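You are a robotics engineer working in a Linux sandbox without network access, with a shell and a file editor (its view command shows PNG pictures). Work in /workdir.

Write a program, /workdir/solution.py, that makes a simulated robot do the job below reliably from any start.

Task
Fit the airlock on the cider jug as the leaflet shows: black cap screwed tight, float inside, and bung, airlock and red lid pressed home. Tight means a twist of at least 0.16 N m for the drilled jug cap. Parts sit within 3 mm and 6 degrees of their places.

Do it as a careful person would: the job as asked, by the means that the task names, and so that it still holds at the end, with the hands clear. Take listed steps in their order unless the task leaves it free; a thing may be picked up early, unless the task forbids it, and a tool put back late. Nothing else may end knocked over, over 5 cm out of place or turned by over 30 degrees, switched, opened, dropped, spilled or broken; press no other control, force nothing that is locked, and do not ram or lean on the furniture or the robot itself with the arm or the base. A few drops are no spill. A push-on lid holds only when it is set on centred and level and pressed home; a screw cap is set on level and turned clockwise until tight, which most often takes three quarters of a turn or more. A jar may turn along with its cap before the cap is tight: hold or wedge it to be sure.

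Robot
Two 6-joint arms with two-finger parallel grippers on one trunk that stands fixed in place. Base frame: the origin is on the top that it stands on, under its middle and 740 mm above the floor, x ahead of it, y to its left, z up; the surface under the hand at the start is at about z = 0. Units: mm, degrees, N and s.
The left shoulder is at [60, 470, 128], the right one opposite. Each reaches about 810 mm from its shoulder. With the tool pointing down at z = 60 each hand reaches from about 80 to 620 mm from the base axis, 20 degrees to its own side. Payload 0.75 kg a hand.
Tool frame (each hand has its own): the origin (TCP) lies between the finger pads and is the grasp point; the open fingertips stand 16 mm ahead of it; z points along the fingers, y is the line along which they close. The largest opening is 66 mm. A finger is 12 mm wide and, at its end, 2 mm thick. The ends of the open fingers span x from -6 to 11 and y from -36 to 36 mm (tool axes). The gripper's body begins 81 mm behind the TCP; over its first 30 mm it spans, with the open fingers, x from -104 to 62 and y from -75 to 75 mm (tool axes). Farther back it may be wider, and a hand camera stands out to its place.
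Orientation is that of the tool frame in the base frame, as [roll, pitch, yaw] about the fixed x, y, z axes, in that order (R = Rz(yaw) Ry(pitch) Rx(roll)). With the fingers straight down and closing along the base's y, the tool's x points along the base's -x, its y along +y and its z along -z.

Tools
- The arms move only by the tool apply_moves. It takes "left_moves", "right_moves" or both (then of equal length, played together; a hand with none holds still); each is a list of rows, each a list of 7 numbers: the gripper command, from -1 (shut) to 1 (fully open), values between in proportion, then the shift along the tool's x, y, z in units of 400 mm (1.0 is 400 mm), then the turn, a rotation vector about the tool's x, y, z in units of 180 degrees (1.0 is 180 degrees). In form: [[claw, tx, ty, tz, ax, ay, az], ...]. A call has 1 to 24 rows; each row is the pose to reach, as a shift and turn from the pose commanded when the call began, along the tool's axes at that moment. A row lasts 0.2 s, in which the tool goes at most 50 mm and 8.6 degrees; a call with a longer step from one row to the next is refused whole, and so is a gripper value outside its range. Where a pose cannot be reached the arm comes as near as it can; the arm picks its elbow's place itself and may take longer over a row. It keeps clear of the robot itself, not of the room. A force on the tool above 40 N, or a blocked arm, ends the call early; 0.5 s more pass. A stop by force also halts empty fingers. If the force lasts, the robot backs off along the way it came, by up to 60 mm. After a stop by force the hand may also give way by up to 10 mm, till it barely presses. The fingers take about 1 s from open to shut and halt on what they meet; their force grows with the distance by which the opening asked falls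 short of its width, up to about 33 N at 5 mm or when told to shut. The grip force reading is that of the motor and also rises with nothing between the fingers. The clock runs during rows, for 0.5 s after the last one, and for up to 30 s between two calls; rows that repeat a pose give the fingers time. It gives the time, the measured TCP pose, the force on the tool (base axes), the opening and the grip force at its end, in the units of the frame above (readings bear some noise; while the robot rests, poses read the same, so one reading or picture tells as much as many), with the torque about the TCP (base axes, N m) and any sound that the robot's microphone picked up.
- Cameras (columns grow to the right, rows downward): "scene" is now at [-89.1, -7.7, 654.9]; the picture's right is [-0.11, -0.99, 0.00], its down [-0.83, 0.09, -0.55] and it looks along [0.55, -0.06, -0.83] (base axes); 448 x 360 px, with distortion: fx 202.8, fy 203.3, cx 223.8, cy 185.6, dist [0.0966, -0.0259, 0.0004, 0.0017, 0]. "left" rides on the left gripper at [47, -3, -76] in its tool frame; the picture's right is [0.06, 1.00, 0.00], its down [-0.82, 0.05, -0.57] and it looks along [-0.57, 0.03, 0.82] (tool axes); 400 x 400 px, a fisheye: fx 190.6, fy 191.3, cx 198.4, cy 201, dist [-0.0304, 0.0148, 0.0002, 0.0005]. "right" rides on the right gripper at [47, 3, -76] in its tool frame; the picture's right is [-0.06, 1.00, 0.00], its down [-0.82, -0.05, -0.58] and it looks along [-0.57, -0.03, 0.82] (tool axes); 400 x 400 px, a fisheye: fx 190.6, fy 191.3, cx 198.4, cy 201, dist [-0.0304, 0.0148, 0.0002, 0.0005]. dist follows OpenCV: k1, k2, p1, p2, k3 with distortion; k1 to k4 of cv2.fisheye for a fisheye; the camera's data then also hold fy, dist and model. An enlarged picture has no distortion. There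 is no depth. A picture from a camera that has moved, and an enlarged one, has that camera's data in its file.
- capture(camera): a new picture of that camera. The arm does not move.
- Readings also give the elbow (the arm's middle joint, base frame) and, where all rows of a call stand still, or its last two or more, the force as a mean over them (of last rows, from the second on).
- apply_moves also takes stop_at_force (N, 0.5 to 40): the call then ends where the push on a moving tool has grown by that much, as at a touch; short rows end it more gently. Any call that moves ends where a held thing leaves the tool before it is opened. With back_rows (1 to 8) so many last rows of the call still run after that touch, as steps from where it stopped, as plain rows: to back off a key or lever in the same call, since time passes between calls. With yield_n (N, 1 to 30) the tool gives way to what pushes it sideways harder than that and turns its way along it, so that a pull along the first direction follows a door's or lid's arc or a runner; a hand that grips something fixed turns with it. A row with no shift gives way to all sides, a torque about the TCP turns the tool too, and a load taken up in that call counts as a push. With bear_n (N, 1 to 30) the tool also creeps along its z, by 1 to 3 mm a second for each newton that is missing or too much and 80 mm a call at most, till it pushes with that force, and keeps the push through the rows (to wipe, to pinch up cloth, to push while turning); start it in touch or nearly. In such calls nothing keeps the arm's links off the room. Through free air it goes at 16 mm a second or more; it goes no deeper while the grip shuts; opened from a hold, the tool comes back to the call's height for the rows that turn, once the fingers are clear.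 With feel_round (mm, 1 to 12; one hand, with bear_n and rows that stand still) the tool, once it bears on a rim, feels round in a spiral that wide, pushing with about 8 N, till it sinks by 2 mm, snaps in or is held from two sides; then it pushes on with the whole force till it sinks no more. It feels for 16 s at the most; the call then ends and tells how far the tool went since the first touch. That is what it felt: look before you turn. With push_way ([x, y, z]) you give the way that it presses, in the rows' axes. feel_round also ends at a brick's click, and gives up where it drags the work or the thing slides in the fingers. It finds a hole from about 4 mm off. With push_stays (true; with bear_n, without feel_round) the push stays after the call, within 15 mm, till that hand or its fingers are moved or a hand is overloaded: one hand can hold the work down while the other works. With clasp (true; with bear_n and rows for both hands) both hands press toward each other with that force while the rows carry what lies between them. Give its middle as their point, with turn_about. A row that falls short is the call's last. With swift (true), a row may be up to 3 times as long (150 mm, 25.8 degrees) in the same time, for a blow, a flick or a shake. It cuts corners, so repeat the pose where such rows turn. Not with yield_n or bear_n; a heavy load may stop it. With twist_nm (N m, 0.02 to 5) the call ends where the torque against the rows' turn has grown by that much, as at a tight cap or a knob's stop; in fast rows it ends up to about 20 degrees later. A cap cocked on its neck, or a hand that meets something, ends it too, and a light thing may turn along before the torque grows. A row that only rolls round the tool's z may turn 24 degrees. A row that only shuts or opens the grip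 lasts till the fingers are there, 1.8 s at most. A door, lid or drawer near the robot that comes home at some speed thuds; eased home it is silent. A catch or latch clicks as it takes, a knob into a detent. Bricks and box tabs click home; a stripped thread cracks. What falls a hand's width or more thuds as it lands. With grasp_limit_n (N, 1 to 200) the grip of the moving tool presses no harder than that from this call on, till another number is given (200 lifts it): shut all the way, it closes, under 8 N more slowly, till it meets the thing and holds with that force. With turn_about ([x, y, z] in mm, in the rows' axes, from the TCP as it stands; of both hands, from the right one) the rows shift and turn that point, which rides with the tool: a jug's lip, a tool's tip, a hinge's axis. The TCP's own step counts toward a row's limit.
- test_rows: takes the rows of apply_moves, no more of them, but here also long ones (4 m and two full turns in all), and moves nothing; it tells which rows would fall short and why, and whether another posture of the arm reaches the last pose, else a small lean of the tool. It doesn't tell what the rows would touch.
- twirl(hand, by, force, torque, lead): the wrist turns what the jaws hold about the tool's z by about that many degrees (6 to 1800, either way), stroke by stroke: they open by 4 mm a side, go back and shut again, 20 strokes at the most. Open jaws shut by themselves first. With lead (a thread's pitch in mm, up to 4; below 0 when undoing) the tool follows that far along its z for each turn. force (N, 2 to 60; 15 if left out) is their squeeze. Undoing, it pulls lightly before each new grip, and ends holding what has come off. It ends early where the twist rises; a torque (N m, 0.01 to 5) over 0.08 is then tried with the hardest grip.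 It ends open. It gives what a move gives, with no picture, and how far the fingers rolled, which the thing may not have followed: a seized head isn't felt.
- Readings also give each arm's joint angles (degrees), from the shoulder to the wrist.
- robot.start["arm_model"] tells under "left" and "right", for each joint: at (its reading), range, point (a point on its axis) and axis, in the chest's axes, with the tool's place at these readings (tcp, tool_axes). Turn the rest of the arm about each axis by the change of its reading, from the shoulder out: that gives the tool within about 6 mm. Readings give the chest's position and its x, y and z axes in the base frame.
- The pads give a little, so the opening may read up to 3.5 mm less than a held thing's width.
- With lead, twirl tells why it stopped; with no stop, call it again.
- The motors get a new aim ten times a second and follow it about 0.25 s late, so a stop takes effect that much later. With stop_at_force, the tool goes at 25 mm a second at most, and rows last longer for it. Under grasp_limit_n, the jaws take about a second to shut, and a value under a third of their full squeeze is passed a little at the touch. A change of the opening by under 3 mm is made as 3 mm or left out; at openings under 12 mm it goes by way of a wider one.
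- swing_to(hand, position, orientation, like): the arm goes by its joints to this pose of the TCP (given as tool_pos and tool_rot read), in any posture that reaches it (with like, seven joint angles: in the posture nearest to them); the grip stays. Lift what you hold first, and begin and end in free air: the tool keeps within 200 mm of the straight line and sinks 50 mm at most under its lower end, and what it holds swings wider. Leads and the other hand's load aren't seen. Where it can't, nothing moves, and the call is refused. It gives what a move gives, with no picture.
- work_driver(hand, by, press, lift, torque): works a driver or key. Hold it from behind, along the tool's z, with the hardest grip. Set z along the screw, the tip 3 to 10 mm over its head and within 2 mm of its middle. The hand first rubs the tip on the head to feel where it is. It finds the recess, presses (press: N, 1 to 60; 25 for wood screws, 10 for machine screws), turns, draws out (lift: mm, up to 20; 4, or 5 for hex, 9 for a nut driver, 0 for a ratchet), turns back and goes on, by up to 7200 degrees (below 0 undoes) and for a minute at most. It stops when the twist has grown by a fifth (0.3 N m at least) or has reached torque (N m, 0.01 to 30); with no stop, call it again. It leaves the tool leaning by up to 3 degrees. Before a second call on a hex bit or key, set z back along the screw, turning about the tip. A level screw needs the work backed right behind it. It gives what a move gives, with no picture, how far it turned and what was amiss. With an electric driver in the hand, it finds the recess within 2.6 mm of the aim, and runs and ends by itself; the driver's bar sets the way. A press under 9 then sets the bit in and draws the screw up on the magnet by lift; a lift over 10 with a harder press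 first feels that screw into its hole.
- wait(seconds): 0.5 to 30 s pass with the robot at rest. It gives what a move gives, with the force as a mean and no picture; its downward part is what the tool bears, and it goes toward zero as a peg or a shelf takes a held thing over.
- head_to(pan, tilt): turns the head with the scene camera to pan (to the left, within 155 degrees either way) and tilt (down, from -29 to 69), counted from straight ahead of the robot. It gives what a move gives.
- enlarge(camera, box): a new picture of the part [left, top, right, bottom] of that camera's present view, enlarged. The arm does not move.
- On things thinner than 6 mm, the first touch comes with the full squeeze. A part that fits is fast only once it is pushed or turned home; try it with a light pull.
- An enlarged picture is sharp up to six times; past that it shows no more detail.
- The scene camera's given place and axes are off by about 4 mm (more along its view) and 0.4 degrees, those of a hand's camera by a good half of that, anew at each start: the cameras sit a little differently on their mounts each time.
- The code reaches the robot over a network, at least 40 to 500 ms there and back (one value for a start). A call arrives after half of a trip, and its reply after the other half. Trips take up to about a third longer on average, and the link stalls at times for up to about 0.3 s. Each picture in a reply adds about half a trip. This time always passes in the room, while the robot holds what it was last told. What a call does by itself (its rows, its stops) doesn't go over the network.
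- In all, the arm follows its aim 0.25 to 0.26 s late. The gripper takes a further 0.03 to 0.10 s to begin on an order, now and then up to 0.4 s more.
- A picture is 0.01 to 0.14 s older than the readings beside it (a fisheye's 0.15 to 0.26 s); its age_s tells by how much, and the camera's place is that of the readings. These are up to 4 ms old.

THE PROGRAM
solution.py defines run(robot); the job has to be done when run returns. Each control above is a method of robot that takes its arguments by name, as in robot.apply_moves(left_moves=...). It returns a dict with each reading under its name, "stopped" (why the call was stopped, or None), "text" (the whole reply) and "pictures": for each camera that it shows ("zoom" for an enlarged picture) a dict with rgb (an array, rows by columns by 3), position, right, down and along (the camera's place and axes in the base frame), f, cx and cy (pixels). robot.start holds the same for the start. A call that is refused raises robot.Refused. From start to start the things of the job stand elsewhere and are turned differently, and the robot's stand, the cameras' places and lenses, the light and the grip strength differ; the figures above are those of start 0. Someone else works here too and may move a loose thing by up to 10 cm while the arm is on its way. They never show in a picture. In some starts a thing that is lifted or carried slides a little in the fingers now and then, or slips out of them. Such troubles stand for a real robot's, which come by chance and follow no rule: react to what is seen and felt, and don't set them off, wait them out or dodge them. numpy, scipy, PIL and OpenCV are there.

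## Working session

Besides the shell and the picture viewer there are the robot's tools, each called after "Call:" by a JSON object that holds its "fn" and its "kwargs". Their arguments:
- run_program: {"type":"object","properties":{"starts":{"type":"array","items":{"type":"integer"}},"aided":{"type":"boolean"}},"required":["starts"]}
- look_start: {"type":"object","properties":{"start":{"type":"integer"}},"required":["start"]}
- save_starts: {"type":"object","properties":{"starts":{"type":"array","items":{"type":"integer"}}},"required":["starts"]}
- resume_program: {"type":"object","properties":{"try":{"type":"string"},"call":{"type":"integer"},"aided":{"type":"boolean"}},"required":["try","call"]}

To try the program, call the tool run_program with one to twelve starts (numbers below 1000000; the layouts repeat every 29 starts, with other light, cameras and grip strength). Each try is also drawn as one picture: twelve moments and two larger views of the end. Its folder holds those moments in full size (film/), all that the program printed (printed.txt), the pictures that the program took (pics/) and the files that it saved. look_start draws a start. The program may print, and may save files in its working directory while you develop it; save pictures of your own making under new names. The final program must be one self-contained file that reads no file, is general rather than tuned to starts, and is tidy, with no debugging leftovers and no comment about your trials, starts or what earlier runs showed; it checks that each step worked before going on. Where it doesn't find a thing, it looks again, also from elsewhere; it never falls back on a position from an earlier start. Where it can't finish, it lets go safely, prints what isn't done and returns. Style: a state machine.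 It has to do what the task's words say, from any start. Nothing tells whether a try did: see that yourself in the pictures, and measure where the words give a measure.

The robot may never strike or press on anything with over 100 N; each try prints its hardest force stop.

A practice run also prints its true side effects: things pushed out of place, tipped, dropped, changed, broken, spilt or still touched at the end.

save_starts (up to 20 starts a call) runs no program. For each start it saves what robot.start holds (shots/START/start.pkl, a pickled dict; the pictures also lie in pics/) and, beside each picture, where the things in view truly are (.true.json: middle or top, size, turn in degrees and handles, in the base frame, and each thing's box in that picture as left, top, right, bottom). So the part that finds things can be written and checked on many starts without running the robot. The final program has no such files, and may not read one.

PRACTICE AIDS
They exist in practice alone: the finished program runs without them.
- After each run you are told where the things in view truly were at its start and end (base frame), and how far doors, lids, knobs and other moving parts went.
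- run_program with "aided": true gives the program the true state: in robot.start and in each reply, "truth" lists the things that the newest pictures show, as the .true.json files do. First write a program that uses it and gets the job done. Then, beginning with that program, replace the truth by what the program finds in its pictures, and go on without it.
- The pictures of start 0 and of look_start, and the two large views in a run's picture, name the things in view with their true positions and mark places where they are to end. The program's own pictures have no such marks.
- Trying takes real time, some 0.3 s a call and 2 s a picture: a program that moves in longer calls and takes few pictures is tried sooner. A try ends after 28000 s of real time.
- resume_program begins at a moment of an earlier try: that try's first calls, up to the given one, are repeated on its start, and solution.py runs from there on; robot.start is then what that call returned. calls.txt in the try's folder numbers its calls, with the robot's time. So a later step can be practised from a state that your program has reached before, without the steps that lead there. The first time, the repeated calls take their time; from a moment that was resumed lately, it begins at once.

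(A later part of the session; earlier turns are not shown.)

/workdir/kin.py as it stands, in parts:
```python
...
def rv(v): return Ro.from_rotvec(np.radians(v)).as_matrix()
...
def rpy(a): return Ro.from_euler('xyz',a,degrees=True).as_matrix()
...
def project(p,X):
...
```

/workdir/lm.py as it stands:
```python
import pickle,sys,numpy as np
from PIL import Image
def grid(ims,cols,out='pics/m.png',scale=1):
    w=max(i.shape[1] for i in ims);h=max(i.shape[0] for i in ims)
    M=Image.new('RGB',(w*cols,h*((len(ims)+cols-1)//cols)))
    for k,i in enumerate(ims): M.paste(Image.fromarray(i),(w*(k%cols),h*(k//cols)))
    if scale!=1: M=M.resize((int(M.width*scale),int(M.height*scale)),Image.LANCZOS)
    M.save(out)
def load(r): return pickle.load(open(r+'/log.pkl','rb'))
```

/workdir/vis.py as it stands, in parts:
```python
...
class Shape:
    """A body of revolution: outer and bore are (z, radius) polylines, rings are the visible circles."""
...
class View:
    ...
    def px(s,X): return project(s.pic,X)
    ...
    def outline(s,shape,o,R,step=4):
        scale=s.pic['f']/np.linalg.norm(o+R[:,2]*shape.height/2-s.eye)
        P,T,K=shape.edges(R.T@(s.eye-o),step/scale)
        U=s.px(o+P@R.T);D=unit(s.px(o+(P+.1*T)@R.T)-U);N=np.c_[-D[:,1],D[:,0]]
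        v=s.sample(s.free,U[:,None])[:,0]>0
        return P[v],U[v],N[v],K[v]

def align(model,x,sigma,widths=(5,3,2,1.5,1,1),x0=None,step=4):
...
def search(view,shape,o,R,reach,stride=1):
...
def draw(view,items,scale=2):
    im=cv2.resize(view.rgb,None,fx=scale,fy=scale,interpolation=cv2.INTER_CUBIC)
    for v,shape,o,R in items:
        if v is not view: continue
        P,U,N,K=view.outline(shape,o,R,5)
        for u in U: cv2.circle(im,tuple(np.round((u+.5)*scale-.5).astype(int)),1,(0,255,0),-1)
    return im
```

Call:
{"fn": "run_program", "kwargs": {"starts": [0,1,5,8,7,18], "aided": true}}

```text
start 0: the program ran to its end; ended at 32 s after 30 calls; force stops 0; side effects: none; picture: runs/008_start0/film.png
truly, at the start (base frame, mm): cider jug middle [387.0, 188.0, 116.0], turned 100.0 degrees; airlock float middle [357.0, -224.0, 18.0], turned 42.0 degrees; drilled jug cap middle [92.0, 63.0, 8.0], turned -71.0 degrees; rubber bung middle [268.0, 137.0, 13.0], turned -5.0 degrees; airlock middle [158.0, -282.0, 18.0], turned 76.0 degrees; airlock lid middle [167.0, 106.0, 7.0], turned 0.0 degrees; airlock block middle [200.0, -120.0, 13.0], turned -90.0 degrees; leaflet middle [591.0, 428.0, 133.0], turned -91.0 degrees
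truly, at the end (base frame, mm): cider jug middle [387.0, 188.0, 116.0], turned 100.0 degrees; airlock float middle [357.0, -224.0, 18.0], turned 42.0 degrees; drilled jug cap middle [92.0, 63.0, 8.0], turned -71.0 degrees; rubber bung middle [268.0, 137.0, 13.0], turned -5.0 degrees; airlock middle [158.0, -282.0, 18.0], turned 76.0 degrees; airlock lid middle [167.0, 106.0, 7.0], turned 0.0 degrees; leaflet middle [591.0, 428.0, 133.0], turned -91.0 degrees; scrumpy bottle middle [620.0, -550.0, 125.0], turned -101.0 degrees; airlock block middle [200.0, -120.0, 13.0], turned -90.0 degrees; scrumpy bottle middle [640.0, -450.0, 125.0], turned -76.0 degrees

start 1: the program ran to its end; ended at 27 s after 30 calls; force stops 0; side effects: none; picture: runs/008_start1/film.png
truly, at the start (base frame, mm): cider jug middle [323.0, 226.0, 116.0], turned -66.0 degrees; airlock float middle [349.0, -230.0, 18.0], turned 119.0 degrees; drilled jug cap middle [332.0, -29.0, 8.0], turned -14.0 degrees; rubber bung middle [129.0, -106.0, 13.0], turned -95.0 degrees; airlock middle [243.0, -36.0, 18.0], turned -72.0 degrees; airlock lid middle [293.0, -358.0, 7.0], turned -168.0 degrees; leaflet middle [554.0, 332.0, 133.0], turned -83.0 degrees; airlock block middle [200.0, -220.0, 13.0], turned -90.0 degrees; scrumpy bottle middle [640.0, -550.0, 125.0], turned -76.0 degrees; scrumpy bottle middle [620.0, -650.0, 125.0], turned -101.0 degrees
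truly, at the end (base frame, mm): cider jug middle [266.0, 230.0, 116.0], turned -62.0 degrees; airlock float middle [349.0, -230.0, 18.0], turned 119.0 degrees; drilled jug cap middle [332.0, -29.0, 8.0], turned -14.0 degrees; rubber bung middle [129.0, -106.0, 13.0], turned -95.0 degrees; airlock middle [243.0, -36.0, 18.0], turned -72.0 degrees; airlock lid middle [293.0, -358.0, 7.0], turned -168.0 degrees; leaflet middle [554.0, 332.0, 133.0], turned -83.0 degrees; airlock block middle [200.0, -220.0, 13.0], turned -90.0 degrees; scrumpy bottle middle [640.0, -550.0, 125.0], turned -76.0 degrees

start 5: the program ran to its end; ended at 39 s after 30 calls; force stops 0; side effects: none; picture: runs/008_start5/film.png
truly, at the start (base frame, mm): cider jug middle [330.0, -114.0, 116.0], turned -161.0 degrees; airlock float middle [386.0, -265.0, 18.0], turned 150.0 degrees; drilled jug cap middle [301.0, 79.0, 8.0], turned -154.0 degrees; rubber bung middle [447.0, 92.0, 13.0], turned -125.0 degrees; airlock middle [334.0, -287.0, 18.0], turned 87.0 degrees; airlock lid middle [457.0, -298.0, 7.0], turned -6.0 degrees; airlock block middle [250.0, -270.0, 13.0], turned -90.0 degrees; leaflet middle [647.0, 232.0, 133.0], turned -91.0 degrees
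truly, at the end (base frame, mm): cider jug middle [330.0, -114.0, 116.0], turned -161.0 degrees; airlock float middle [386.0, -265.0, 18.0], turned 150.0 degrees; drilled jug cap middle [301.0, 79.0, 8.0], turned -154.0 degrees; rubber bung middle [447.0, 92.0, 13.0], turned -125.0 degrees; airlock middle [334.0, -287.0, 18.0], turned 87.0 degrees; airlock lid middle [457.0, -298.0, 7.0], turned -6.0 degrees; airlock block middle [250.0, -270.0, 13.0], turned -90.0 degrees

start 8: the program ran to its end; ended at 35 s after 30 calls; force stops 0; side effects: none; picture: runs/008_start8/film.png
truly, at the start (base frame, mm): cider jug middle [356.0, -164.0, 116.0], turned 41.0 degrees; airlock float middle [127.0, -96.0, 18.0], turned 36.0 degrees; drilled jug cap middle [262.0, 139.0, 8.0], turned -102.0 degrees; rubber bung middle [84.0, 175.0, 13.0], turned 103.0 degrees; airlock middle [168.0, 50.0, 18.0], turned -134.0 degrees; airlock lid middle [90.0, -228.0, 7.0], turned -49.0 degrees; airlock block middle [200.0, -70.0, 13.0], turned -90.0 degrees
truly, at the end (base frame, mm): cider jug middle [356.0, -164.0, 116.0], turned 41.0 degrees; airlock float middle [127.0, -96.0, 18.0], turned 36.0 degrees; drilled jug cap middle [262.0, 139.0, 8.0], turned -102.0 degrees; rubber bung middle [84.0, 175.0, 13.0], turned 103.0 degrees; airlock middle [168.0, 50.0, 18.0], turned -134.0 degrees; airlock lid middle [90.0, -228.0, 7.0], turned -49.0 degrees; airlock block middle [200.0, -70.0, 13.0], turned -90.0 degrees; leaflet middle [577.0, 415.0, 133.0], turned -95.0 degrees; scrumpy bottle middle [640.0, -400.0, 125.0], turned -76.0 degrees

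start 7: the program ran to its end; ended at 39 s after 30 calls; force stops 0; side effects: none; picture: runs/008_start7/film.png
truly, at the start (base frame, mm): cider jug middle [363.0, 101.0, 116.0], turned -25.0 degrees; airlock float middle [240.0, 97.0, 18.0], turned -143.0 degrees; drilled jug cap middle [186.0, 290.0, 8.0], turned 66.0 degrees; rubber bung middle [106.0, 289.0, 13.0], turned -78.0 degrees; airlock middle [146.0, 138.0, 18.0], turned -121.0 degrees; airlock lid middle [144.0, 7.0, 7.0], turned 67.0 degrees; leaflet middle [549.0, 419.0, 133.0], turned -88.0 degrees; scrumpy bottle middle [670.0, -500.0, 125.0], turned -101.0 degrees
truly, at the end (base frame, mm): cider jug middle [394.0, 41.0, 116.0], turned -23.0 degrees; airlock float middle [240.0, 97.0, 18.0], turned -143.0 degrees; drilled jug cap middle [186.0, 290.0, 8.0], turned 66.0 degrees; rubber bung middle [106.0, 289.0, 13.0], turned -78.0 degrees; airlock middle [146.0, 138.0, 18.0], turned -121.0 degrees; airlock lid middle [144.0, 7.0, 7.0], turned 67.0 degrees; airlock block middle [250.0, -70.0, 13.0], turned -90.0 degrees; leaflet middle [549.0, 419.0, 133.0], turned -88.0 degrees

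start 18: the program ran to its end; ended at 27 s after 30 calls; force stops 0; side effects: none; picture: runs/008_start18/film.png
truly, at the start (base frame, mm): cider jug middle [339.0, -64.0, 116.0], turned -104.0 degrees; airlock float middle [227.0, 43.0, 18.0], turned 54.0 degrees; drilled jug cap middle [116.0, 5.0, 8.0], turned -7.0 degrees; rubber bung middle [152.0, 143.0, 13.0], turned 98.0 degrees; airlock middle [219.0, -382.0, 18.0], turned -135.0 degrees; airlock lid middle [159.0, -98.0, 7.0], turned -120.0 degrees; leaflet middle [507.0, 390.0, 133.0], turned -92.0 degrees; airlock block middle [200.0, -220.0, 13.0], turned -90.0 degrees
truly, at the end (base frame, mm): cider jug middle [339.0, -64.0, 116.0], turned -104.0 degrees; airlock float middle [227.0, 43.0, 18.0], turned 54.0 degrees; drilled jug cap middle [116.0, 5.0, 8.0], turned -7.0 degrees; rubber bung middle [152.0, 143.0, 13.0], turned 98.0 degrees; airlock middle [219.0, -382.0, 18.0], turned -135.0 degrees; airlock lid middle [159.0, -98.0, 7.0], turned -120.0 degrees; airlock block middle [200.0, -220.0, 13.0], turned -90.0 degrees; leaflet middle [507.0, 390.0, 133.0], turned -92.0 degrees
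```

```bash
cd /workdir; python3 -c "
from lm import *
ims=[]
for s in (0,1,5,8,7,18):
    L=load(f'runs/008_start{s}')
    print(s,[(l['tag'],l['read']['clock'],[t['centre'][:2] for t in l['truth'] if t['name']=='cider jug']) for l in L if l['tag'] in('scene jug','finger','jug')])
    ims+= [l['pic']['rgb'] for l in L if l['tag']=='scene jug']+[l['pic']['rgb'] for l in L if l['tag']=='jug'][1:2]+[l['pic']['rgb'] for l in L if l['tag']=='jugz'][1:3]+[l['pic']['rgb'] for l in L if l['tag']=='scene hand']
grid(ims,5,scale=.8)
"
```

```text
0 [('scene jug', 2.6, [[387.0, 188.0]]), ('finger', 9.0, [[387.0, 188.0]]), ('finger', 11.7, [[387.0, 188.0]]), ('finger', 14.4, [[387.0, 188.0]]), ('finger', 17.3, [[387.0, 188.0]]), ('jug', 21.9, [[387.0, 188.0]]), ('jug', 23.9, [[387.0, 188.0]]), ('jug', 26.7, [[387.0, 188.0]]), ('jug', 30.8, [[387.0, 188.0]])]
1 [('scene jug', 2.6, [[323.0, 226.0]]), ('finger', 6.2, [[323.0, 226.0]]), ('finger', 8.8, [[323.0, 226.0]]), ('finger', 11.3, [[323.0, 226.0]]), ('finger', 13.9, [[323.0, 226.0]]), ('jug', 18.0, [[323.0, 226.0]]), ('jug', 19.7, [[266.0, 230.0]]), ('jug', 22.3, [[266.0, 230.0]]), ('jug', 26.2, [[266.0, 230.0]])]
5 [('scene jug', 2.1, [[330.0, -114.0]]), ('finger', 7.5, [[330.0, -114.0]]), ('finger', 11.4, [[330.0, -114.0]]), ('finger', 15.0, [[330.0, -114.0]]), ('finger', 18.8, [[330.0, -114.0]]), ('jug', 25.0, [[330.0, -114.0]]), ('jug', 27.8, [[330.0, -114.0]]), ('jug', 31.7, [[330.0, -114.0]]), ('jug', 36.8, [[330.0, -114.0]])]
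8 [('scene jug', 3.2, [[356.0, -164.0]]), ('finger', 9.8, [[356.0, -164.0]]), ('finger', 12.9, [[356.0, -164.0]]), ('finger', 15.8, [[356.0, -164.0]]), ('finger', 18.7, [[356.0, -164.0]]), ('jug', 23.8, [[356.0, -164.0]]), ('jug', 26.0, [[356.0, -164.0]]), ('jug', 29.2, [[356.0, -164.0]]), ('jug', 33.5, [[356.0, -164.0]])]
7 [('scene jug', 1.9, [[363.0, 101.0]]), ('finger', 7.0, [[363.0, 101.0]]), ('finger', 10.9, [[363.0, 101.0]]), ('finger', 14.6, [[363.0, 101.0]]), ('finger', 18.3, [[363.0, 101.0]]), ('jug', 24.7, [[363.0, 101.0]]), ('jug', 27.6, [[394.0, 41.0]]), ('jug', 31.5, [[394.0, 41.0]]), ('jug', 36.5, [[394.0, 41.0]])]
18 [('scene jug', 1.6, [[339.0, -64.0]]), ('finger', 5.1, [[339.0, -64.0]]), ('finger', 7.8, [[339.0, -64.0]]), ('finger', 10.2, [[339.0, -64.0]]), ('finger', 12.7, [[339.0, -64.0]]), ('jug', 17.8, [[339.0, -64.0]]), ('jug', 19.4, [[339.0, -64.0]]), ('jug', 22.1, [[339.0, -64.0]]), ('jug', 26.0, [[339.0, -64.0]])]
```

View /workdir/pics/m.png

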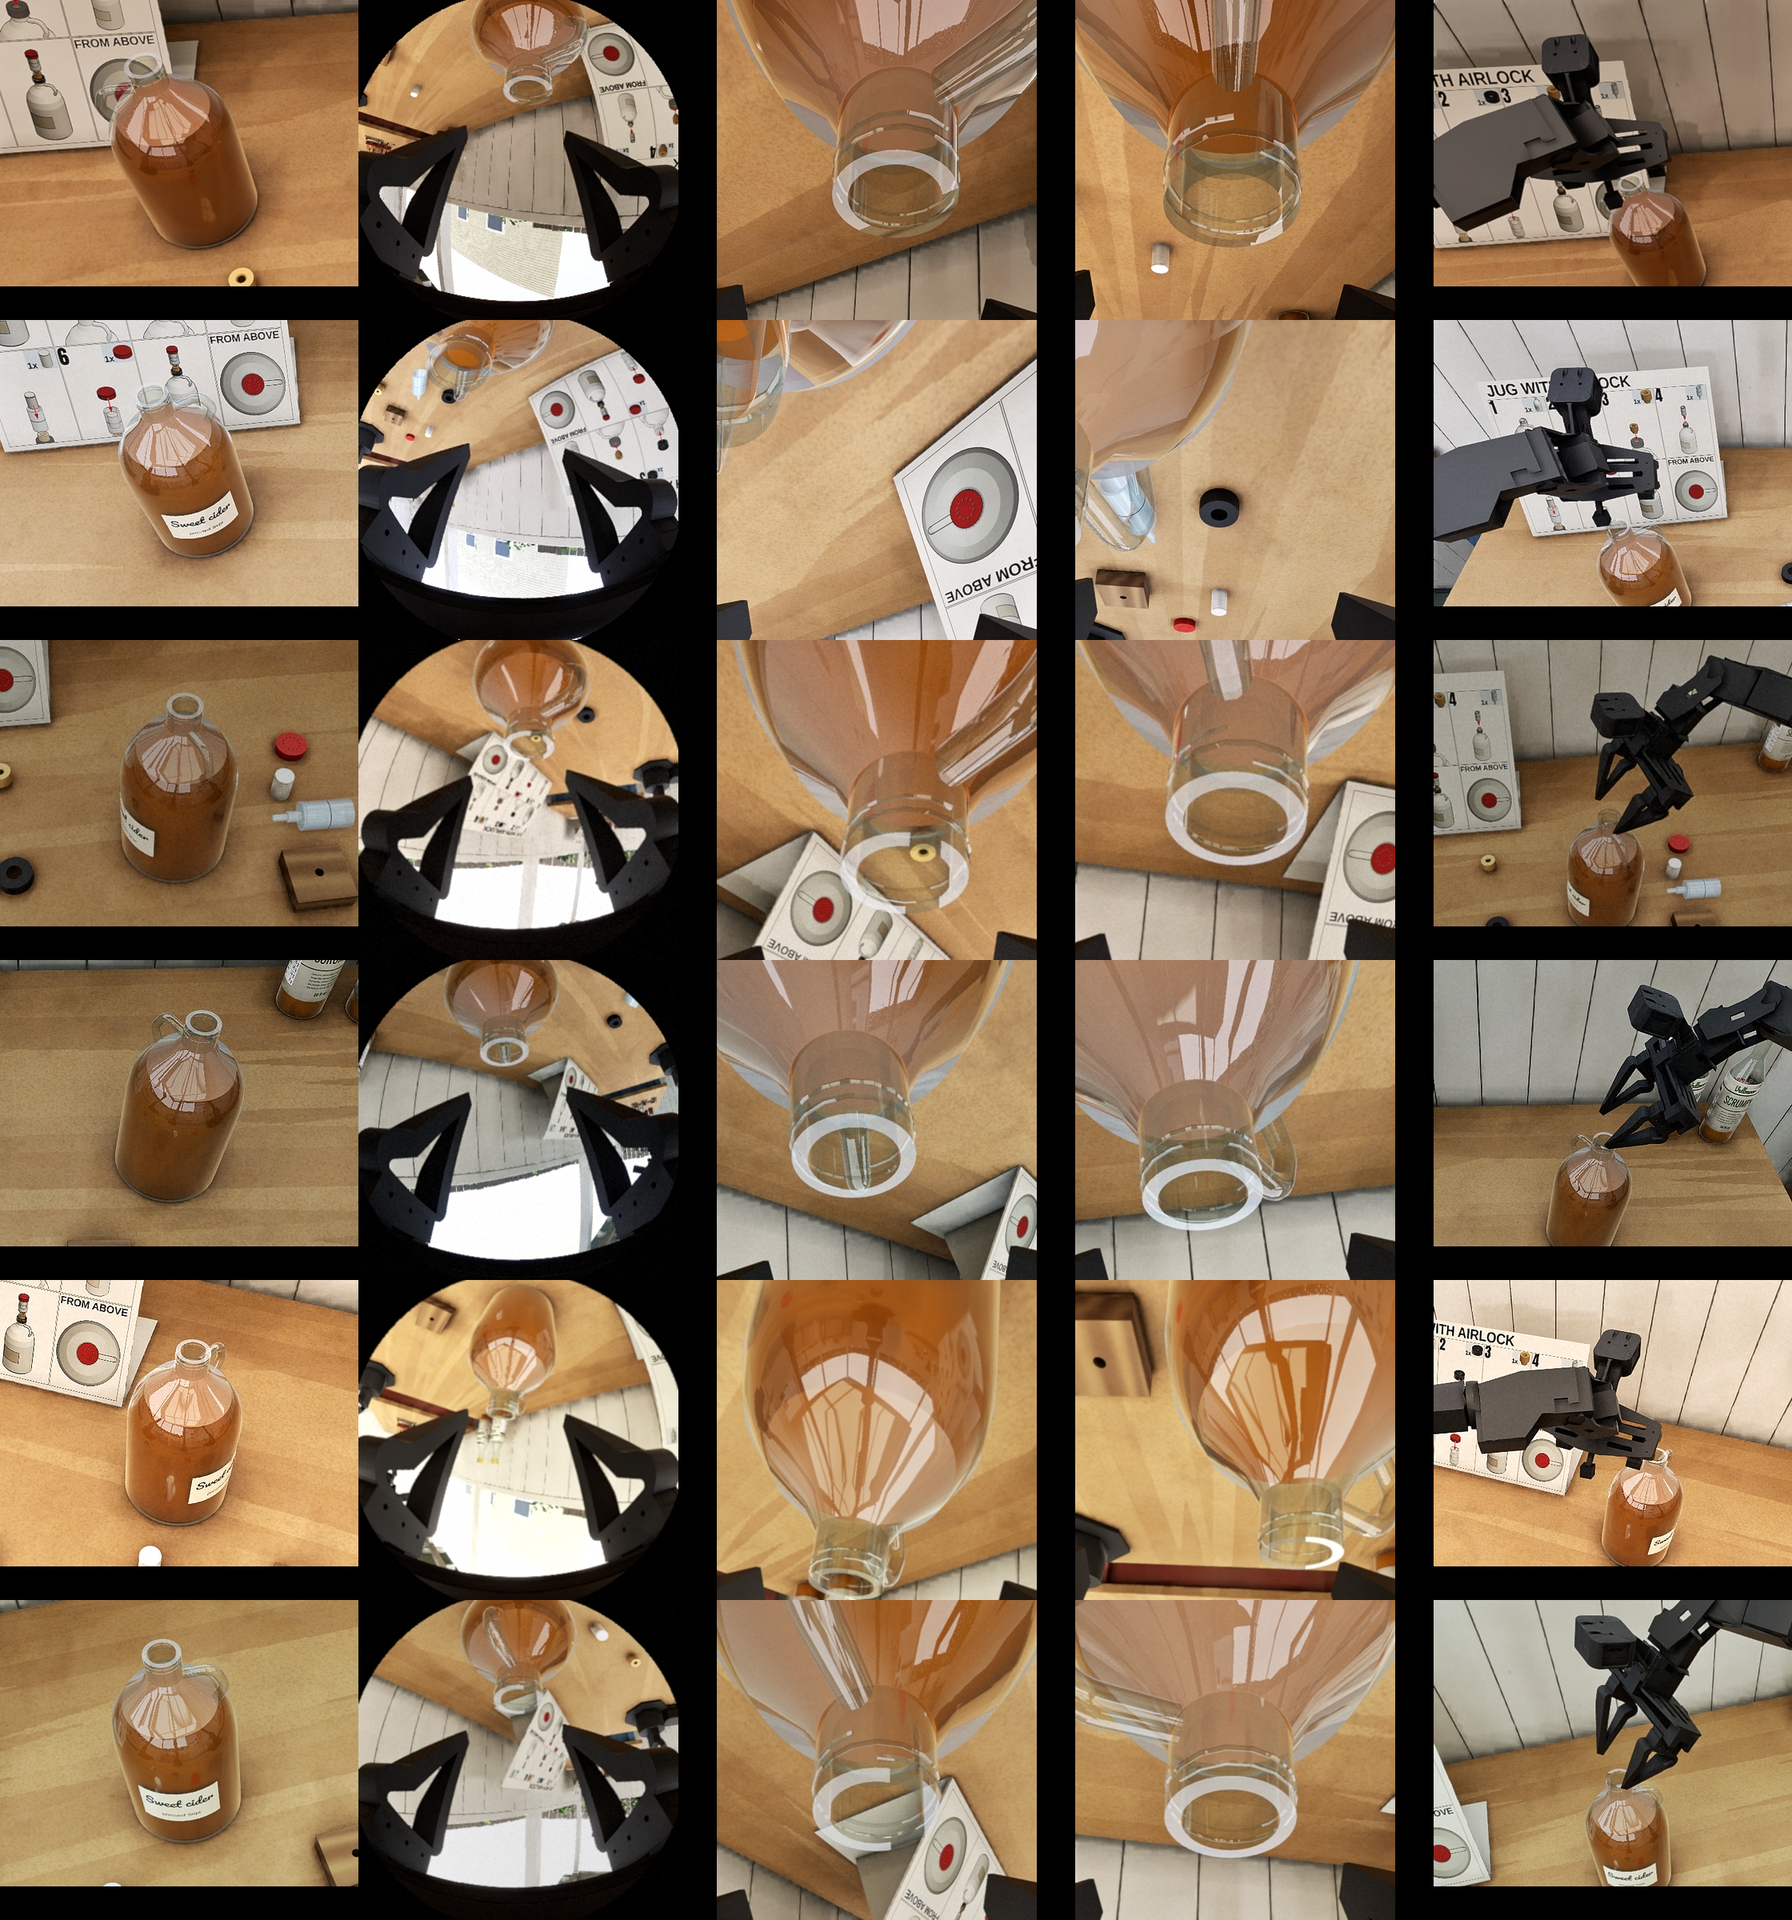

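```bash
cd /workdir; python3 -c "
from lm import *
import cv2
L=load('runs/008_start18')
z=[l for l in L if l['tag']=='fingerz']
print([(l['read']['right_opening'],l['pic']['f'],l['pic']['cx'],l['pic']['cy']) for l in z])
grid([l['pic']['rgb'] for l in L if l['tag']=='finger']+[(255*(l['pic']['rgb']/255)**.5).astype(np.uint8) for l in z],4)
"
```

```text
[(66.1, 413.6, 195.2, 202.8), (42.0, 413.6, 195.2, 202.8), (27.0, 413.6, 195.2, 202.8), (8.1, 413.6, 195.2, 202.8)]
```

View /workdir/pics/m.png

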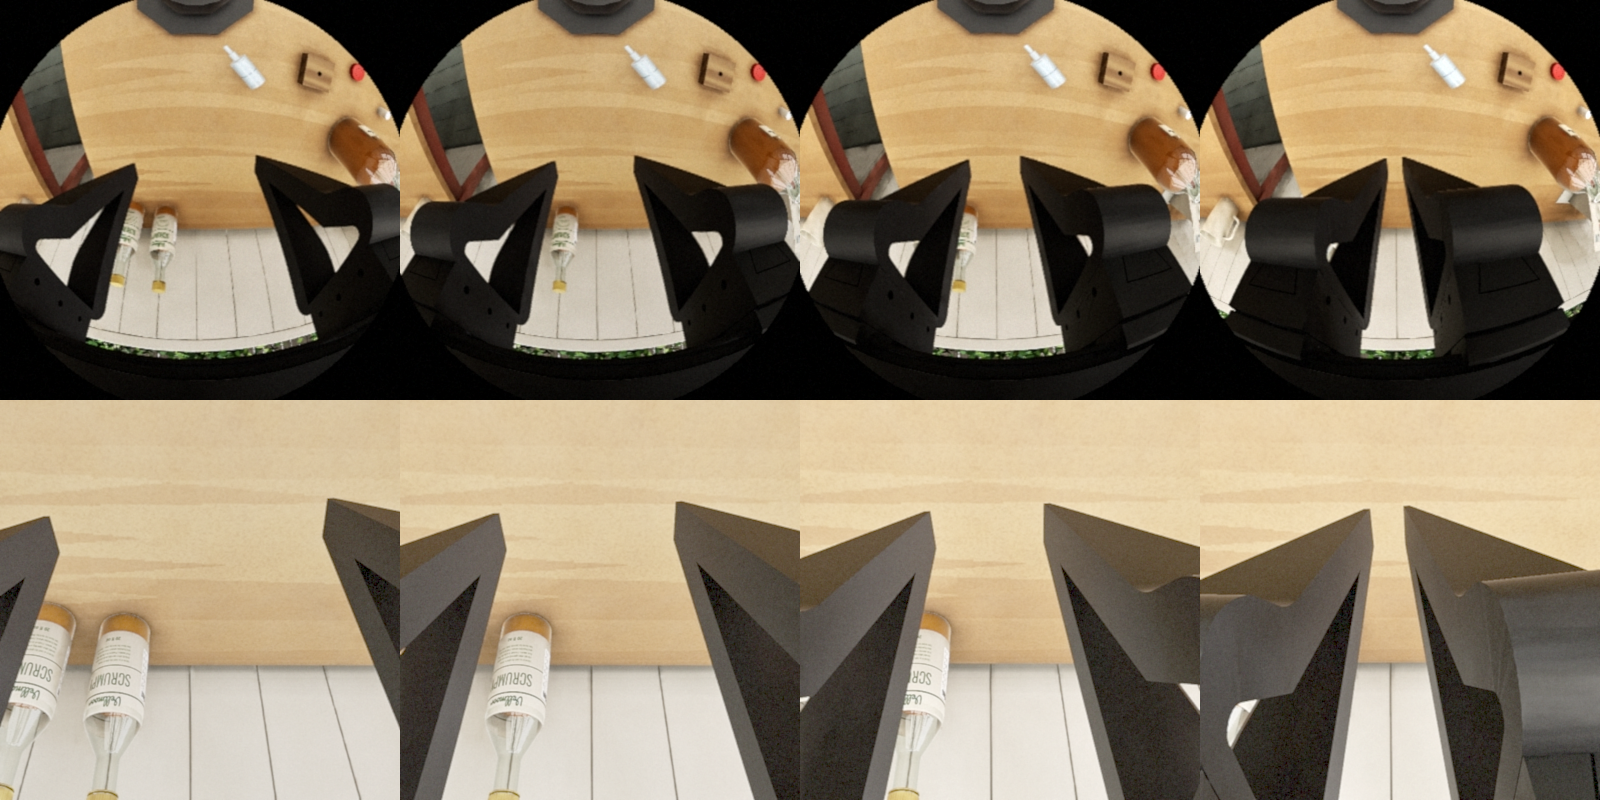

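```bash
cd /workdir; cat > an5.py <<'E'
from lm import *
from vis import *
from scipy.optimize import least_squares
np.set_printoptions(precision=2,suppress=True,linewidth=200)
# corner points of each finger in each picture
obs=[]
for si,s in enumerate((0,1,5,8,7,18)):
    for l in load(f'runs/008_start{s}'):
        if l['tag']!='fingerz': continue
        side=l['side'];p=l['pic'];g=cv2.GaussianBlur(p['rgb'].astype(np.float32),(0,0),.7)[...,0]
        g=cv2.resize(g,None,fx=4,fy=4,interpolation=cv2.INTER_CUBIC)
        thr=(np.median(g[100:300])+np.median(g[g<60]))/2
        m=(g<thr).astype(np.uint8)
        cs=[c[:,0]/4-.375 for c in cv2.findContours(m,cv2.RETR_EXTERNAL,cv2.CHAIN_APPROX_NONE)[0] if cv2.contourArea(c)>30000]
        pts=np.concatenate(cs)[::6];pts=pts[(pts.min(1)>3)&(pts[:,0]<396)&(pts[:,1]<300)]
        obs.append((si,side,l['read'][side+'_opening'],p,np.array(l['read'][side+'_tool_pos']),rpy(l['read'][side+'_tool_rot']),pts))
def poly(g,sg,op):
    P=np.array([[g[0],g[1],-20],[g[2],g[3],16],[g[2],0,16],[g[4],0,16],[g[5],0,-20]])
    P[:,1]=sg*(P[:,1]+op/2);return P
def dist(U,Q):
    d=[]
    for a,b in zip(Q,Q[1:]):
        t=np.clip((U-a)@(b-a)/((b-a)@(b-a)),0,1);d.append(np.linalg.norm(U-a-t[:,None]*(b-a),axis=1))
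    return np.min(d,0)
def f(x,sel=None):
    r=[];S=[]
    for k,(si,side,op,p,t,R,pts) in enumerate(obs):
        m=x[6+6*si:12+6*si];cam=R.T@(p['position']-t)
        d=np.minimum(*[dist(pts,project(p,t+((poly(x,sg,op)-cam-m[:3])@rv(m[3:])+cam)@R.T)) for sg in(1,-1)])
        S.append(d);r.append(d[sel[k]] if sel else d)
    if not sel: return S
    return np.r_[np.concatenate(r),(x[6:].reshape(-1,6)/[2,2,2,.25,.25,.25]).ravel()*3,(x[[2,4]]-[6,-6])*1]
x=np.r_[15,16,6,2,-6,-6,np.zeros(36)].astype(float)
for thr in (25,12,5,2):
    sel=[d<thr for d in f(x)]
    r=least_squares(f,x,args=(sel,),loss='soft_l1',f_scale=thr/5,max_nfev=25);x=r.x
    print(thr,x[:6],np.median(np.abs(r.fun)),np.mean([s.mean() for s in sel]))
print(x[6:].reshape(-1,6))
E
python3 an5.py
cat > an6.py <<'E'
from lm import *
from vis import *
ims=[]
prof=[(0,60),(4,63),(140,63),(165,55),(185,38),(203,18),(232,18)]
J=Shape(prof,[(0,60),(203,18),(232,18),(232,13)],[(0,0),(200,0),(200.1,13),(232,13)])
for s in (5,8,18):
    L=load(f'runs/008_start{s}')
    for l in [l for l in L if l['tag']=='scene jug']+[l for l in L if l['tag']=='jugz'][:1]:
        v=View(l['pic']);o=np.array([t['centre'] for t in l['truth'] if t['name']=='cider jug'][0])*[1,1,0]
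        sh,sc=search(v,J,o,np.eye(3),50)
        z=(o+[0,0,200]-v.eye)@l['pic']['along'];o=o+(l['pic']['right']*sh[0]+l['pic']['down']*sh[1])*z/l['pic']['f']
        model=lambda x:[(v,J,o+x[:3]+[0,0,232]-rv([x[3],x[4],0])@[0,0,232],rv([x[3],x[4],0]))]
        x,q,C,info=align(model,np.zeros(5),[5,5,5]+([.3,.3] if l['tag'][0]=='s' else [3,3]))
        print(s,sh,sc,x,q)
        im=draw(v,model(x),2)
        ims.append(im[:,150:750] if l['tag'][0]=='s' else im[:716,100:700])
grid(ims[0::2]+ims[1::2],3,scale=.9)
E
python3 an6.py
```

```text
25 [29.85 21.01 35.94 -5.1  23.56  7.17] 1.7947014439470794 0.6952029445669293
12 [31.31 22.4  39.81 -5.73 27.36  8.96] 1.5325817579308976 0.6769923109761226
5 [30.21 22.57 37.08 -3.82 25.43  7.96] 0.9655715355733976 0.5526582561478887
2 [28.3  21.88 32.02 -2.01 21.    6.09] 0.4857803611797373 0.4163757346041785
[[  0.79   1.48  -5.62   0.17  12.92   0.23]
 [  0.24   0.   -10.9    0.02  12.72   0.1 ]
 [  4.32  -1.34  -9.51  -0.56  12.42  -0.07]
 [  0.86   1.93  -5.9    1.17  12.88   0.51]
 [  2.43   1.13  -6.64   0.72  12.84   0.5 ]
 [ -0.36  -0.74  -8.55  -1.04  12.75  -0.28]]
5 [-5. -6.] 0.91697305 [ 2.62014774  0.12871603 -4.73422023  0.27487334 -0.13462921] 0.7226683945978786
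5 [39. 11.] 0.65636456 [ 1.35968548  0.1840431  -1.78103347  1.84265249  0.80384792] 0.4583468354542195
8 [-2.  0.] 0.9244059 [ 2.91393642 -1.10751139 -1.59399793 -0.07851773 -0.01891928] 0.7799112544884887
8 [-31. -26.] 0.8594701 [ 1.90018179  2.9718989  -3.49162848 -0.79694571 -0.99311323] 0.556894346586262
18 [ -4. -11.] 0.93244094 [ 4.92228166 -0.40775114 -7.09879098  0.06101279 -0.14401196] 0.6289586538323834
18 [  6. -12.] 0.66651505 [ 1.88084007  0.71811705 -1.33784714 -0.16760469  1.32076277] 0.4037944640057785
```

View /workdir/pics/m.png

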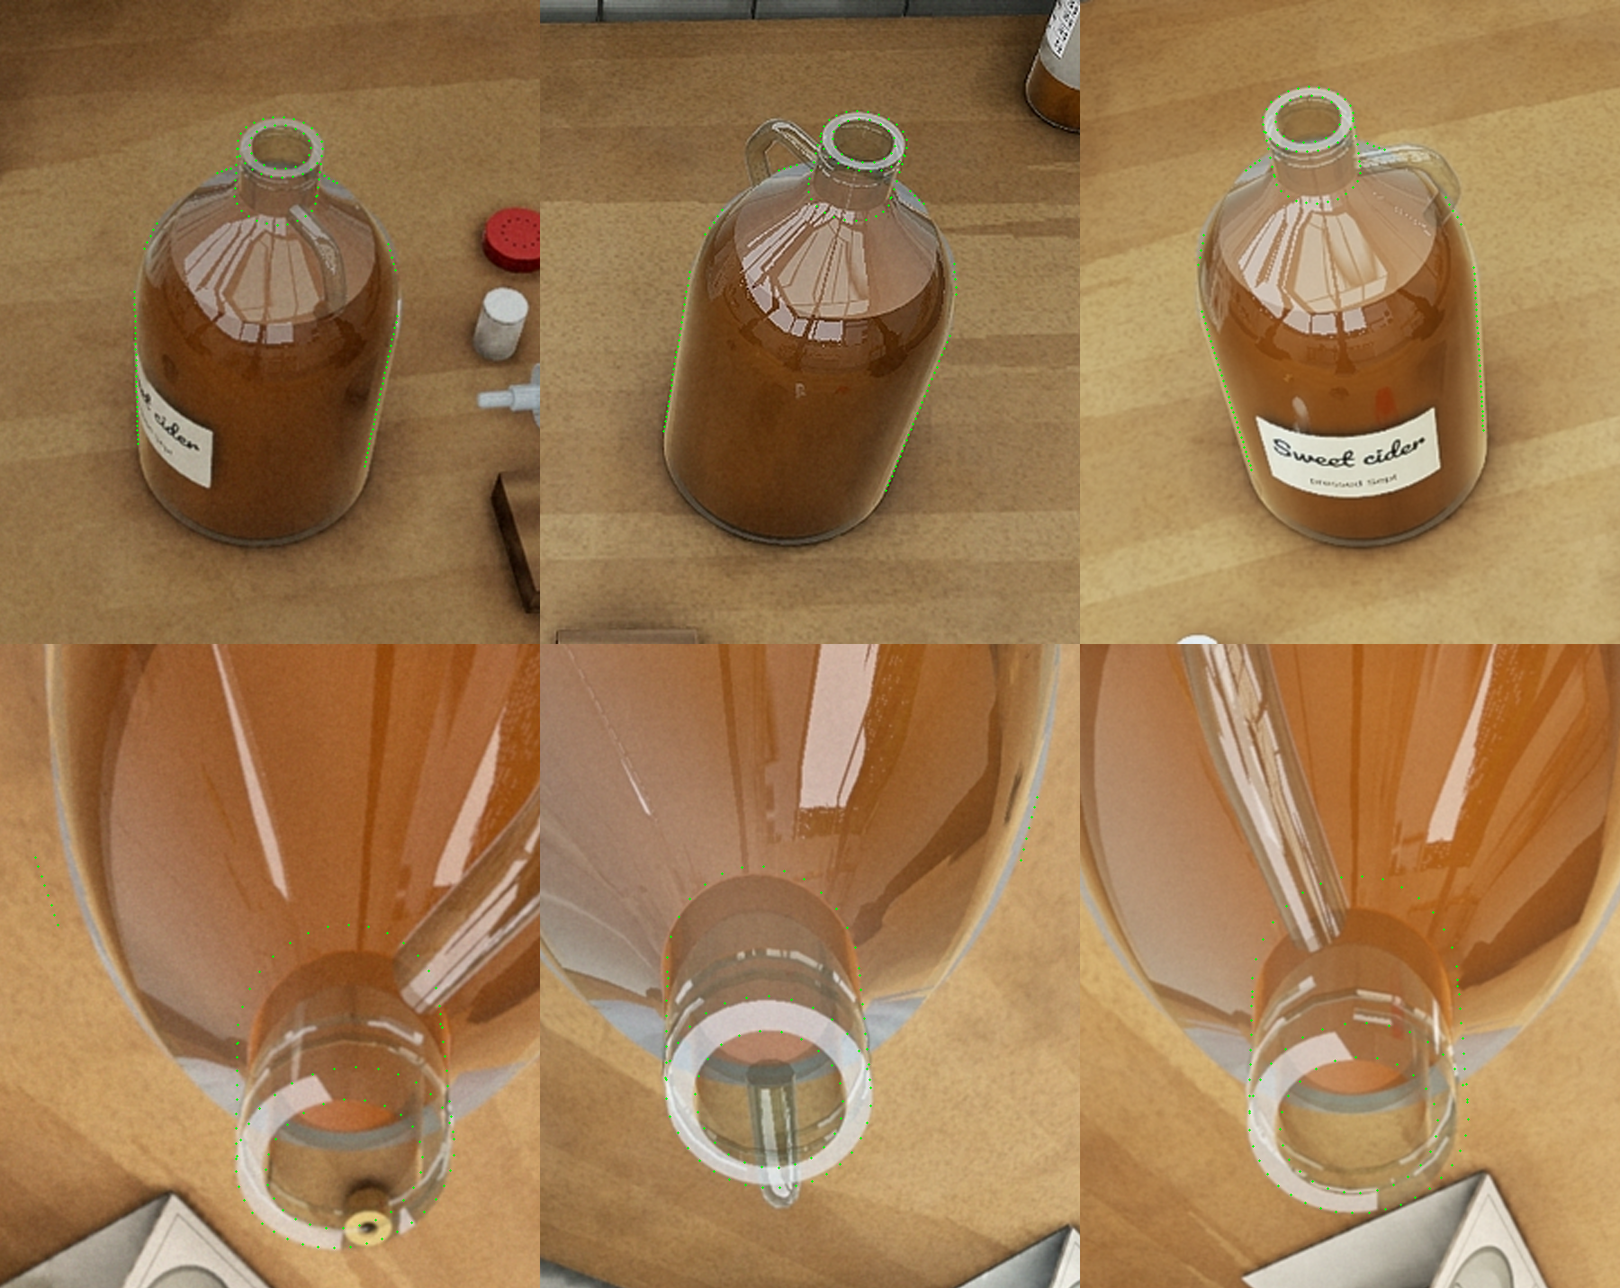

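```bash
cd /workdir; sed -i 's/,(x\[\[2,4\]\]-\[6,-6\])\*1\]/]/; s/x=np.r_\[15,16,6,2,-6,-6,/x=np.r_[11,14,10.5,1.5,1,-12,/; s/for thr in (25,12,5,2)/for thr in (15,8,4,2)/' an5.py; python3 an5.py
cat > calib.py <<'E'
from lm import *
from vis import *
from scipy.optimize import least_squares
np.set_printoptions(precision=2,suppress=True,linewidth=200)
def fitdims(make,g0,gs,items,rounds=(3,2,1.5,1,1),step=3):
    """items: (view,o,R,pivot_z,sigma5). Shared dimensions g, a pose for each item."""
    g=np.array(g0,float);X=np.zeros((len(items),5))
    def pose(i,x):
        v,o,R,z,sg=items[i];R2=R@rv([x[3],x[4],0]);return o+x[:3]+(R-R2)[:,2]*z,R2
    for w in rounds:
        sh=make(g);H=np.diag(np.array(gs,float)**-2);b=H@(np.array(g0)-g);Q=[]
        for i,it in enumerate(items):
            v=it[0]
            X[i],q,C,info=align(lambda x:[(v,sh,*pose(i,x))],X[i],it[4],(w,w),x0=np.zeros(5),step=step);Q.append(q)
            U,N,K,d,wt,P=info[0];o,R=pose(i,X[i])
            X2,q,C,info=align(lambda x:[(v,sh,*pose(i,x))],X[i],it[4],(w,),x0=np.zeros(5),step=step);U,N,K,d,wt,P=info[0]
            Jp=np.stack([((v.px(pose(i,X[i]+.01*e)[0]+P@pose(i,X[i]+.01*e)[1].T)-U)*N).sum(1)/.01 for e in np.eye(5)],1)
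            Jg=[]
            for e in np.eye(len(g)):
                s2=make(g+.01*e);P2=P.copy();r=np.hypot(P[:,0],P[:,1])
                for k in np.unique(K):
                    m=K==k
                    if k<100: dz,dr=np.array(s2.rings[k])-sh.rings[k]
                    else:
                        a,a2=np.array(sh.sides[k-100]),np.array(s2.sides[k-100]);t=(P[m,2]-a[0,0])/(a[1,0]-a[0,0])
                        dz,dr=((a2-a)[0][:,None]*(1-t)+(a2-a)[1][:,None]*t)
                    P2[m,2]+=dz;P2[m,:2]*=(1+dr/r[m])[:,None]
                Jg.append(((v.px(o+P2@R.T)-U)*N).sum(1)/.01)
            Jg=np.array(Jg).T;ww=wt/(1+(d/w)**2)**2*.25;Pi=np.diag(np.array(it[4],float)**-2)
            A=np.linalg.inv((Jp.T*ww)@Jp+Pi);B=(Jg.T*ww)@Jp
            H+=(Jg.T*ww)@Jg-B@A@B.T;b+=(Jg.T*ww)@d-B@A@((Jp.T*ww)@d-Pi@X[i])
        g=g+np.linalg.solve(H,b);print(w,g,np.mean(Q).round(2))
    print('sd',np.sqrt(np.diag(np.linalg.inv(H))),'\nQ',np.array(Q))
    return g,[(items[i][0],make(g),*pose(i,X[i])) for i in range(len(items))],X
def shifted(v,sh,o,R,z,reach):
    s,sc=search(v,sh,o,R,reach);d=(o+R[:,2]*z-v.eye)@v.pic['along']
    return o+(v.pic['right']*s[0]+v.pic['down']*s[1])*d/v.pic['f']
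E
python3 - <<'E'
s=open('/workdir/vis.py').read()
s=s.replace("scale=s.pic['f']/np.linalg.norm(o+R[:,2]*shape.height/2-s.eye)","scale=s.pic['f']/np.linalg.norm(o+R[:,2]*np.mean([z for z,r in shape.rings])-s.eye)")
open('/workdir/vis.py','w').write(s)
E
cat > an6.py <<'E'
from calib import *
def make(g):
    ro,ri,rn,zn,r1,z1,r2,z2,z3,rb,R=g
    return Shape([(0,rb),(3,R),(z3,R),(z2,r2),(z1,r1),(zn,rn),(226,rn),(232,ro)],[(0,rb),(zn,rn),(232,ro),(232,ri)],[(0,0),(200,0),(200.1,ri),(232,ri)],sides=[((3,R),(z3,R)),((z3,R),(z2,r2)),((z2,r2),(z1,r1)),((z1,r1),(zn,rn)),((zn,rn),(226,rn))])
g0=[17.5,13,17,204,44,182,58,160,135,63,63]
items=[]
for s in (0,1,5,8,7,18):
    L=load(f'runs/008_start{s}')
    for l in L:
        if l['tag'] not in('scene jug','scene neck'): continue
        v=View(l['pic']);o=np.array([t['centre'] for t in l['truth'] if t['name']=='cider jug'][0])*[1,1,0]
        items.append((v,shifted(v,make(g0),o,np.eye(3),200,30),np.eye(3),200,[4,4,4,.3,.3]))
g,its,X=fitdims(make,g0,[1,1,1,3,5,1,5,1,10,2,.1],items,(3,3,2,2,1.5,1,1))
print(X)
grid([draw(i[0],[i],2)[:,150:750] for i in its[4:10]],6,scale=.55)
E
python3 an6.py
```

```text
15 [31.53 15.78 34.9   1.96 25.19  6.97] 1.481339012236139 0.5704671766880433
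8 [33.55 16.97 37.18  1.61 27.4   9.03] 1.0553028336233183 0.5832271409122071
4 [29.67 17.42 31.19  1.55 21.36  5.62] 0.6958510229715698 0.49952158790116785
2 [25.22 17.43 23.7   1.51 13.9   1.53] 0.4082207109142075 0.4139772526529106
[[ 0.75  0.12 -3.78 -0.48  8.6  -0.09]
 [-0.02  0.14 -8.98  0.07  8.78  0.17]
 [ 3.44 -0.76 -7.48 -0.28  8.84  0.06]
 [ 0.38  1.58 -4.25  0.96  8.89  0.49]
 [ 1.93  0.15 -4.89  0.24  8.9   0.27]
 [ 0.69 -1.66 -6.06 -1.65  7.89 -0.21]]
3 [ 17.38  12.93  16.64 204.8   43.23 181.98  57.67 159.11 132.92  62.56  62.93] 0.65
3 [ 17.36  12.91  16.49 205.86  42.59 181.96  57.46 158.86 131.76  62.14  62.9 ] 0.69
2 [ 17.32  12.9   16.4  206.48  42.2  181.95  57.47 158.72 130.44  61.68  62.97] 0.75
2 [ 17.28  12.88  16.33 206.75  42.09 181.81  57.48 158.58 128.73  61.82  63.03] 0.78
1.5 [ 17.27  12.89  16.29 206.8   42.11 181.64  57.52 158.56 127.64  61.75  63.04] 0.8
1 [ 17.27  12.9   16.27 206.78  42.01 181.69  57.47 158.77 126.68  61.73  63.05] 0.8
1 [ 17.26  12.9   16.25 206.78  41.98 181.66  57.46 158.88 125.39  61.75  63.06] 0.79
sd [0.06 0.06 0.08 0.18 0.68 0.92 0.24 0.52 1.37 0.4  0.08] 
Q [0.81 0.81 0.79 0.53 0.84 0.82 0.92 0.53 0.88 0.82 0.88 0.85]
[[ 1.85  0.76 -1.27  0.18 -0.09]
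 [ 1.76  0.24 -0.81  0.11 -0.03]
 [ 0.71  0.32 -1.67  0.03 -0.03]
 [ 1.89  0.42 -2.18  0.18  0.1 ]
 [-2.94  0.77  1.44  0.11  0.07]
 [-1.08  0.06  1.28 -0.1  -0.03]
 [ 2.53 -0.57 -3.33 -0.12 -0.01]
 [-0.29  0.64 -0.92 -0.05  0.01]
 [-1.   -0.17 -0.48 -0.24  0.07]
 [ 1.39  0.1  -0.97 -0.21  0.14]
 [-5.75  0.54  3.69  0.09  0.03]
 [-5.83  0.41  3.74  0.   -0.13]]
```

```bash
cd /workdir; python3 - <<'E'
s=open('an5.py').read()
s=s.replace("        obs.append(","        top=[min(pts[(pts[:,0]>185)==b],key=lambda u:u[1]) for b in (0,1)];pts=pts[np.minimum(*[np.hypot(*((pts-t)*[1.6,1]).T) for t in top])<90]\n        obs.append(")
s=s.replace("[::6]","[::3]").replace("for thr in (15,8,4,2)","for thr in (25,8,4,2)")
open('an5.py','w').write(s)
E
python3 an5.py
```

```text
25 [16.13 13.25  7.19  1.79 -2.05 -6.05] 0.8847211702855637 0.8666835623093044
8 [16.07 15.25  8.11  1.49 -1.72 -5.66] 0.49815906261587184 0.8196536304914601
4 [16.01 16.26  8.46  1.46 -1.49 -5.23] 0.3830097734242699 0.7685303263591962
2 [16.04 16.75  8.66  1.47 -1.34 -4.81] 0.3099823687548162 0.6968955991734355
[[-0.33  2.05  0.76  0.46  0.02  0.34]
 [-0.03  1.67 -4.38  0.62 -0.02  0.77]
 [ 2.64 -0.65 -1.63 -0.22  0.22  0.09]
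 [-0.02 -0.56  0.72 -0.17 -0.11  0.06]
 [ 1.44  0.5   0.33  0.45 -0.02  0.28]
 [-1.17  2.38 -1.69  0.42 -0.    0.53]]
```

View /workdir/pics/m.png

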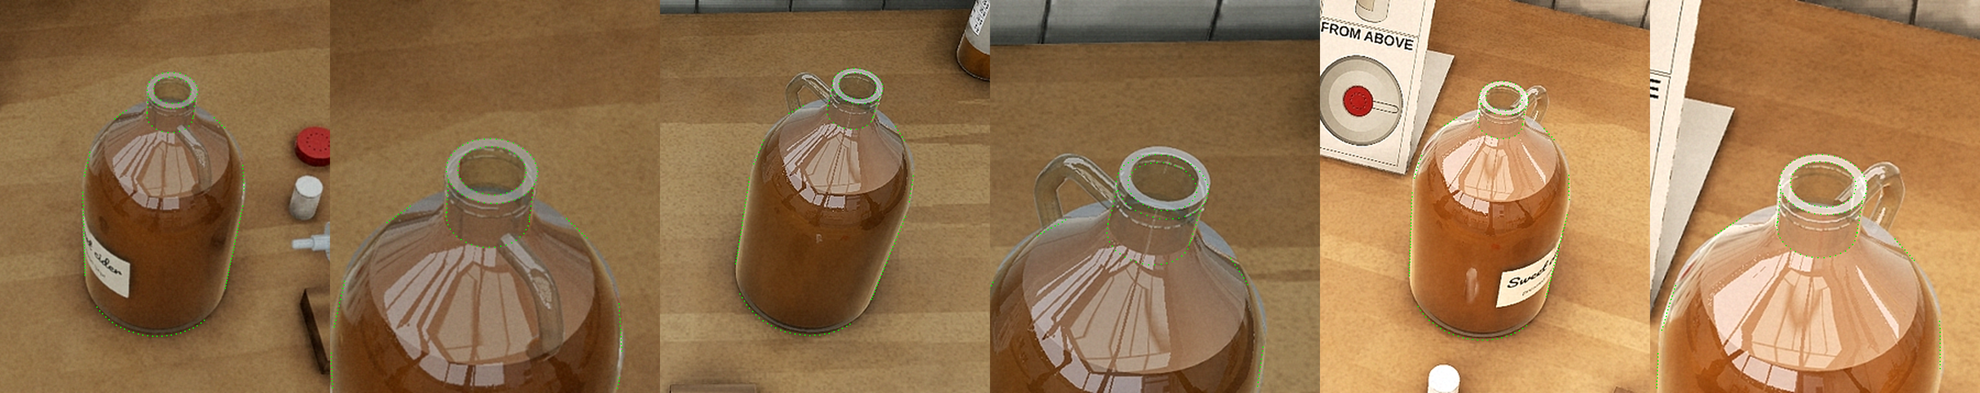

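```bash
cd /workdir; sed -i 's/max_nfev=25/max_nfev=60,x_scale="jac"/' an5.py; cat >> an5.py <<'E'
ims=[]
for k in (20,22,0,2):
    si,side,op,p,t,R,pts=obs[k];m=x[6+6*si:12+6*si];cam=R.T@(p['position']-t)
    im=cv2.resize((255*(p['rgb']/255)**.6).astype(np.uint8),None,fx=2.4,fy=2.4)
    for sg in(1,-1):
        Q=project(p,t+((poly(x,sg,op)-cam-m[:3])@rv(m[3:])+cam)@R.T);cv2.polylines(im,[((Q+.5)*2.4).astype(np.int32)],False,(0,255,0))
    for u in pts: cv2.circle(im,tuple(((u+.5)*2.4).astype(int)),1,(255,0,0))
    ims.append(im[180:560])
grid(ims,2)
E
python3 an5.py
```

```text
25 [16.13 13.25  7.19  1.79 -2.05 -6.05] 0.8847076164927304 0.8666835623093044
8 [16.08 15.25  8.12  1.49 -1.72 -5.66] 0.4981609965215728 0.8196536304914601
4 [16.01 16.26  8.46  1.46 -1.49 -5.23] 0.3830088520679184 0.7685303263591962
2 [16.04 16.75  8.66  1.47 -1.34 -4.81] 0.30998388118303666 0.6968955991734355
[[-0.33  2.05  0.76  0.46  0.02  0.34]
 [-0.03  1.67 -4.38  0.62 -0.02  0.77]
 [ 2.64 -0.65 -1.63 -0.22  0.22  0.09]
 [-0.03 -0.56  0.72 -0.17 -0.11  0.06]
 [ 1.44  0.5   0.33  0.45 -0.02  0.28]
 [-1.17  2.38 -1.69  0.42 -0.    0.53]]
```

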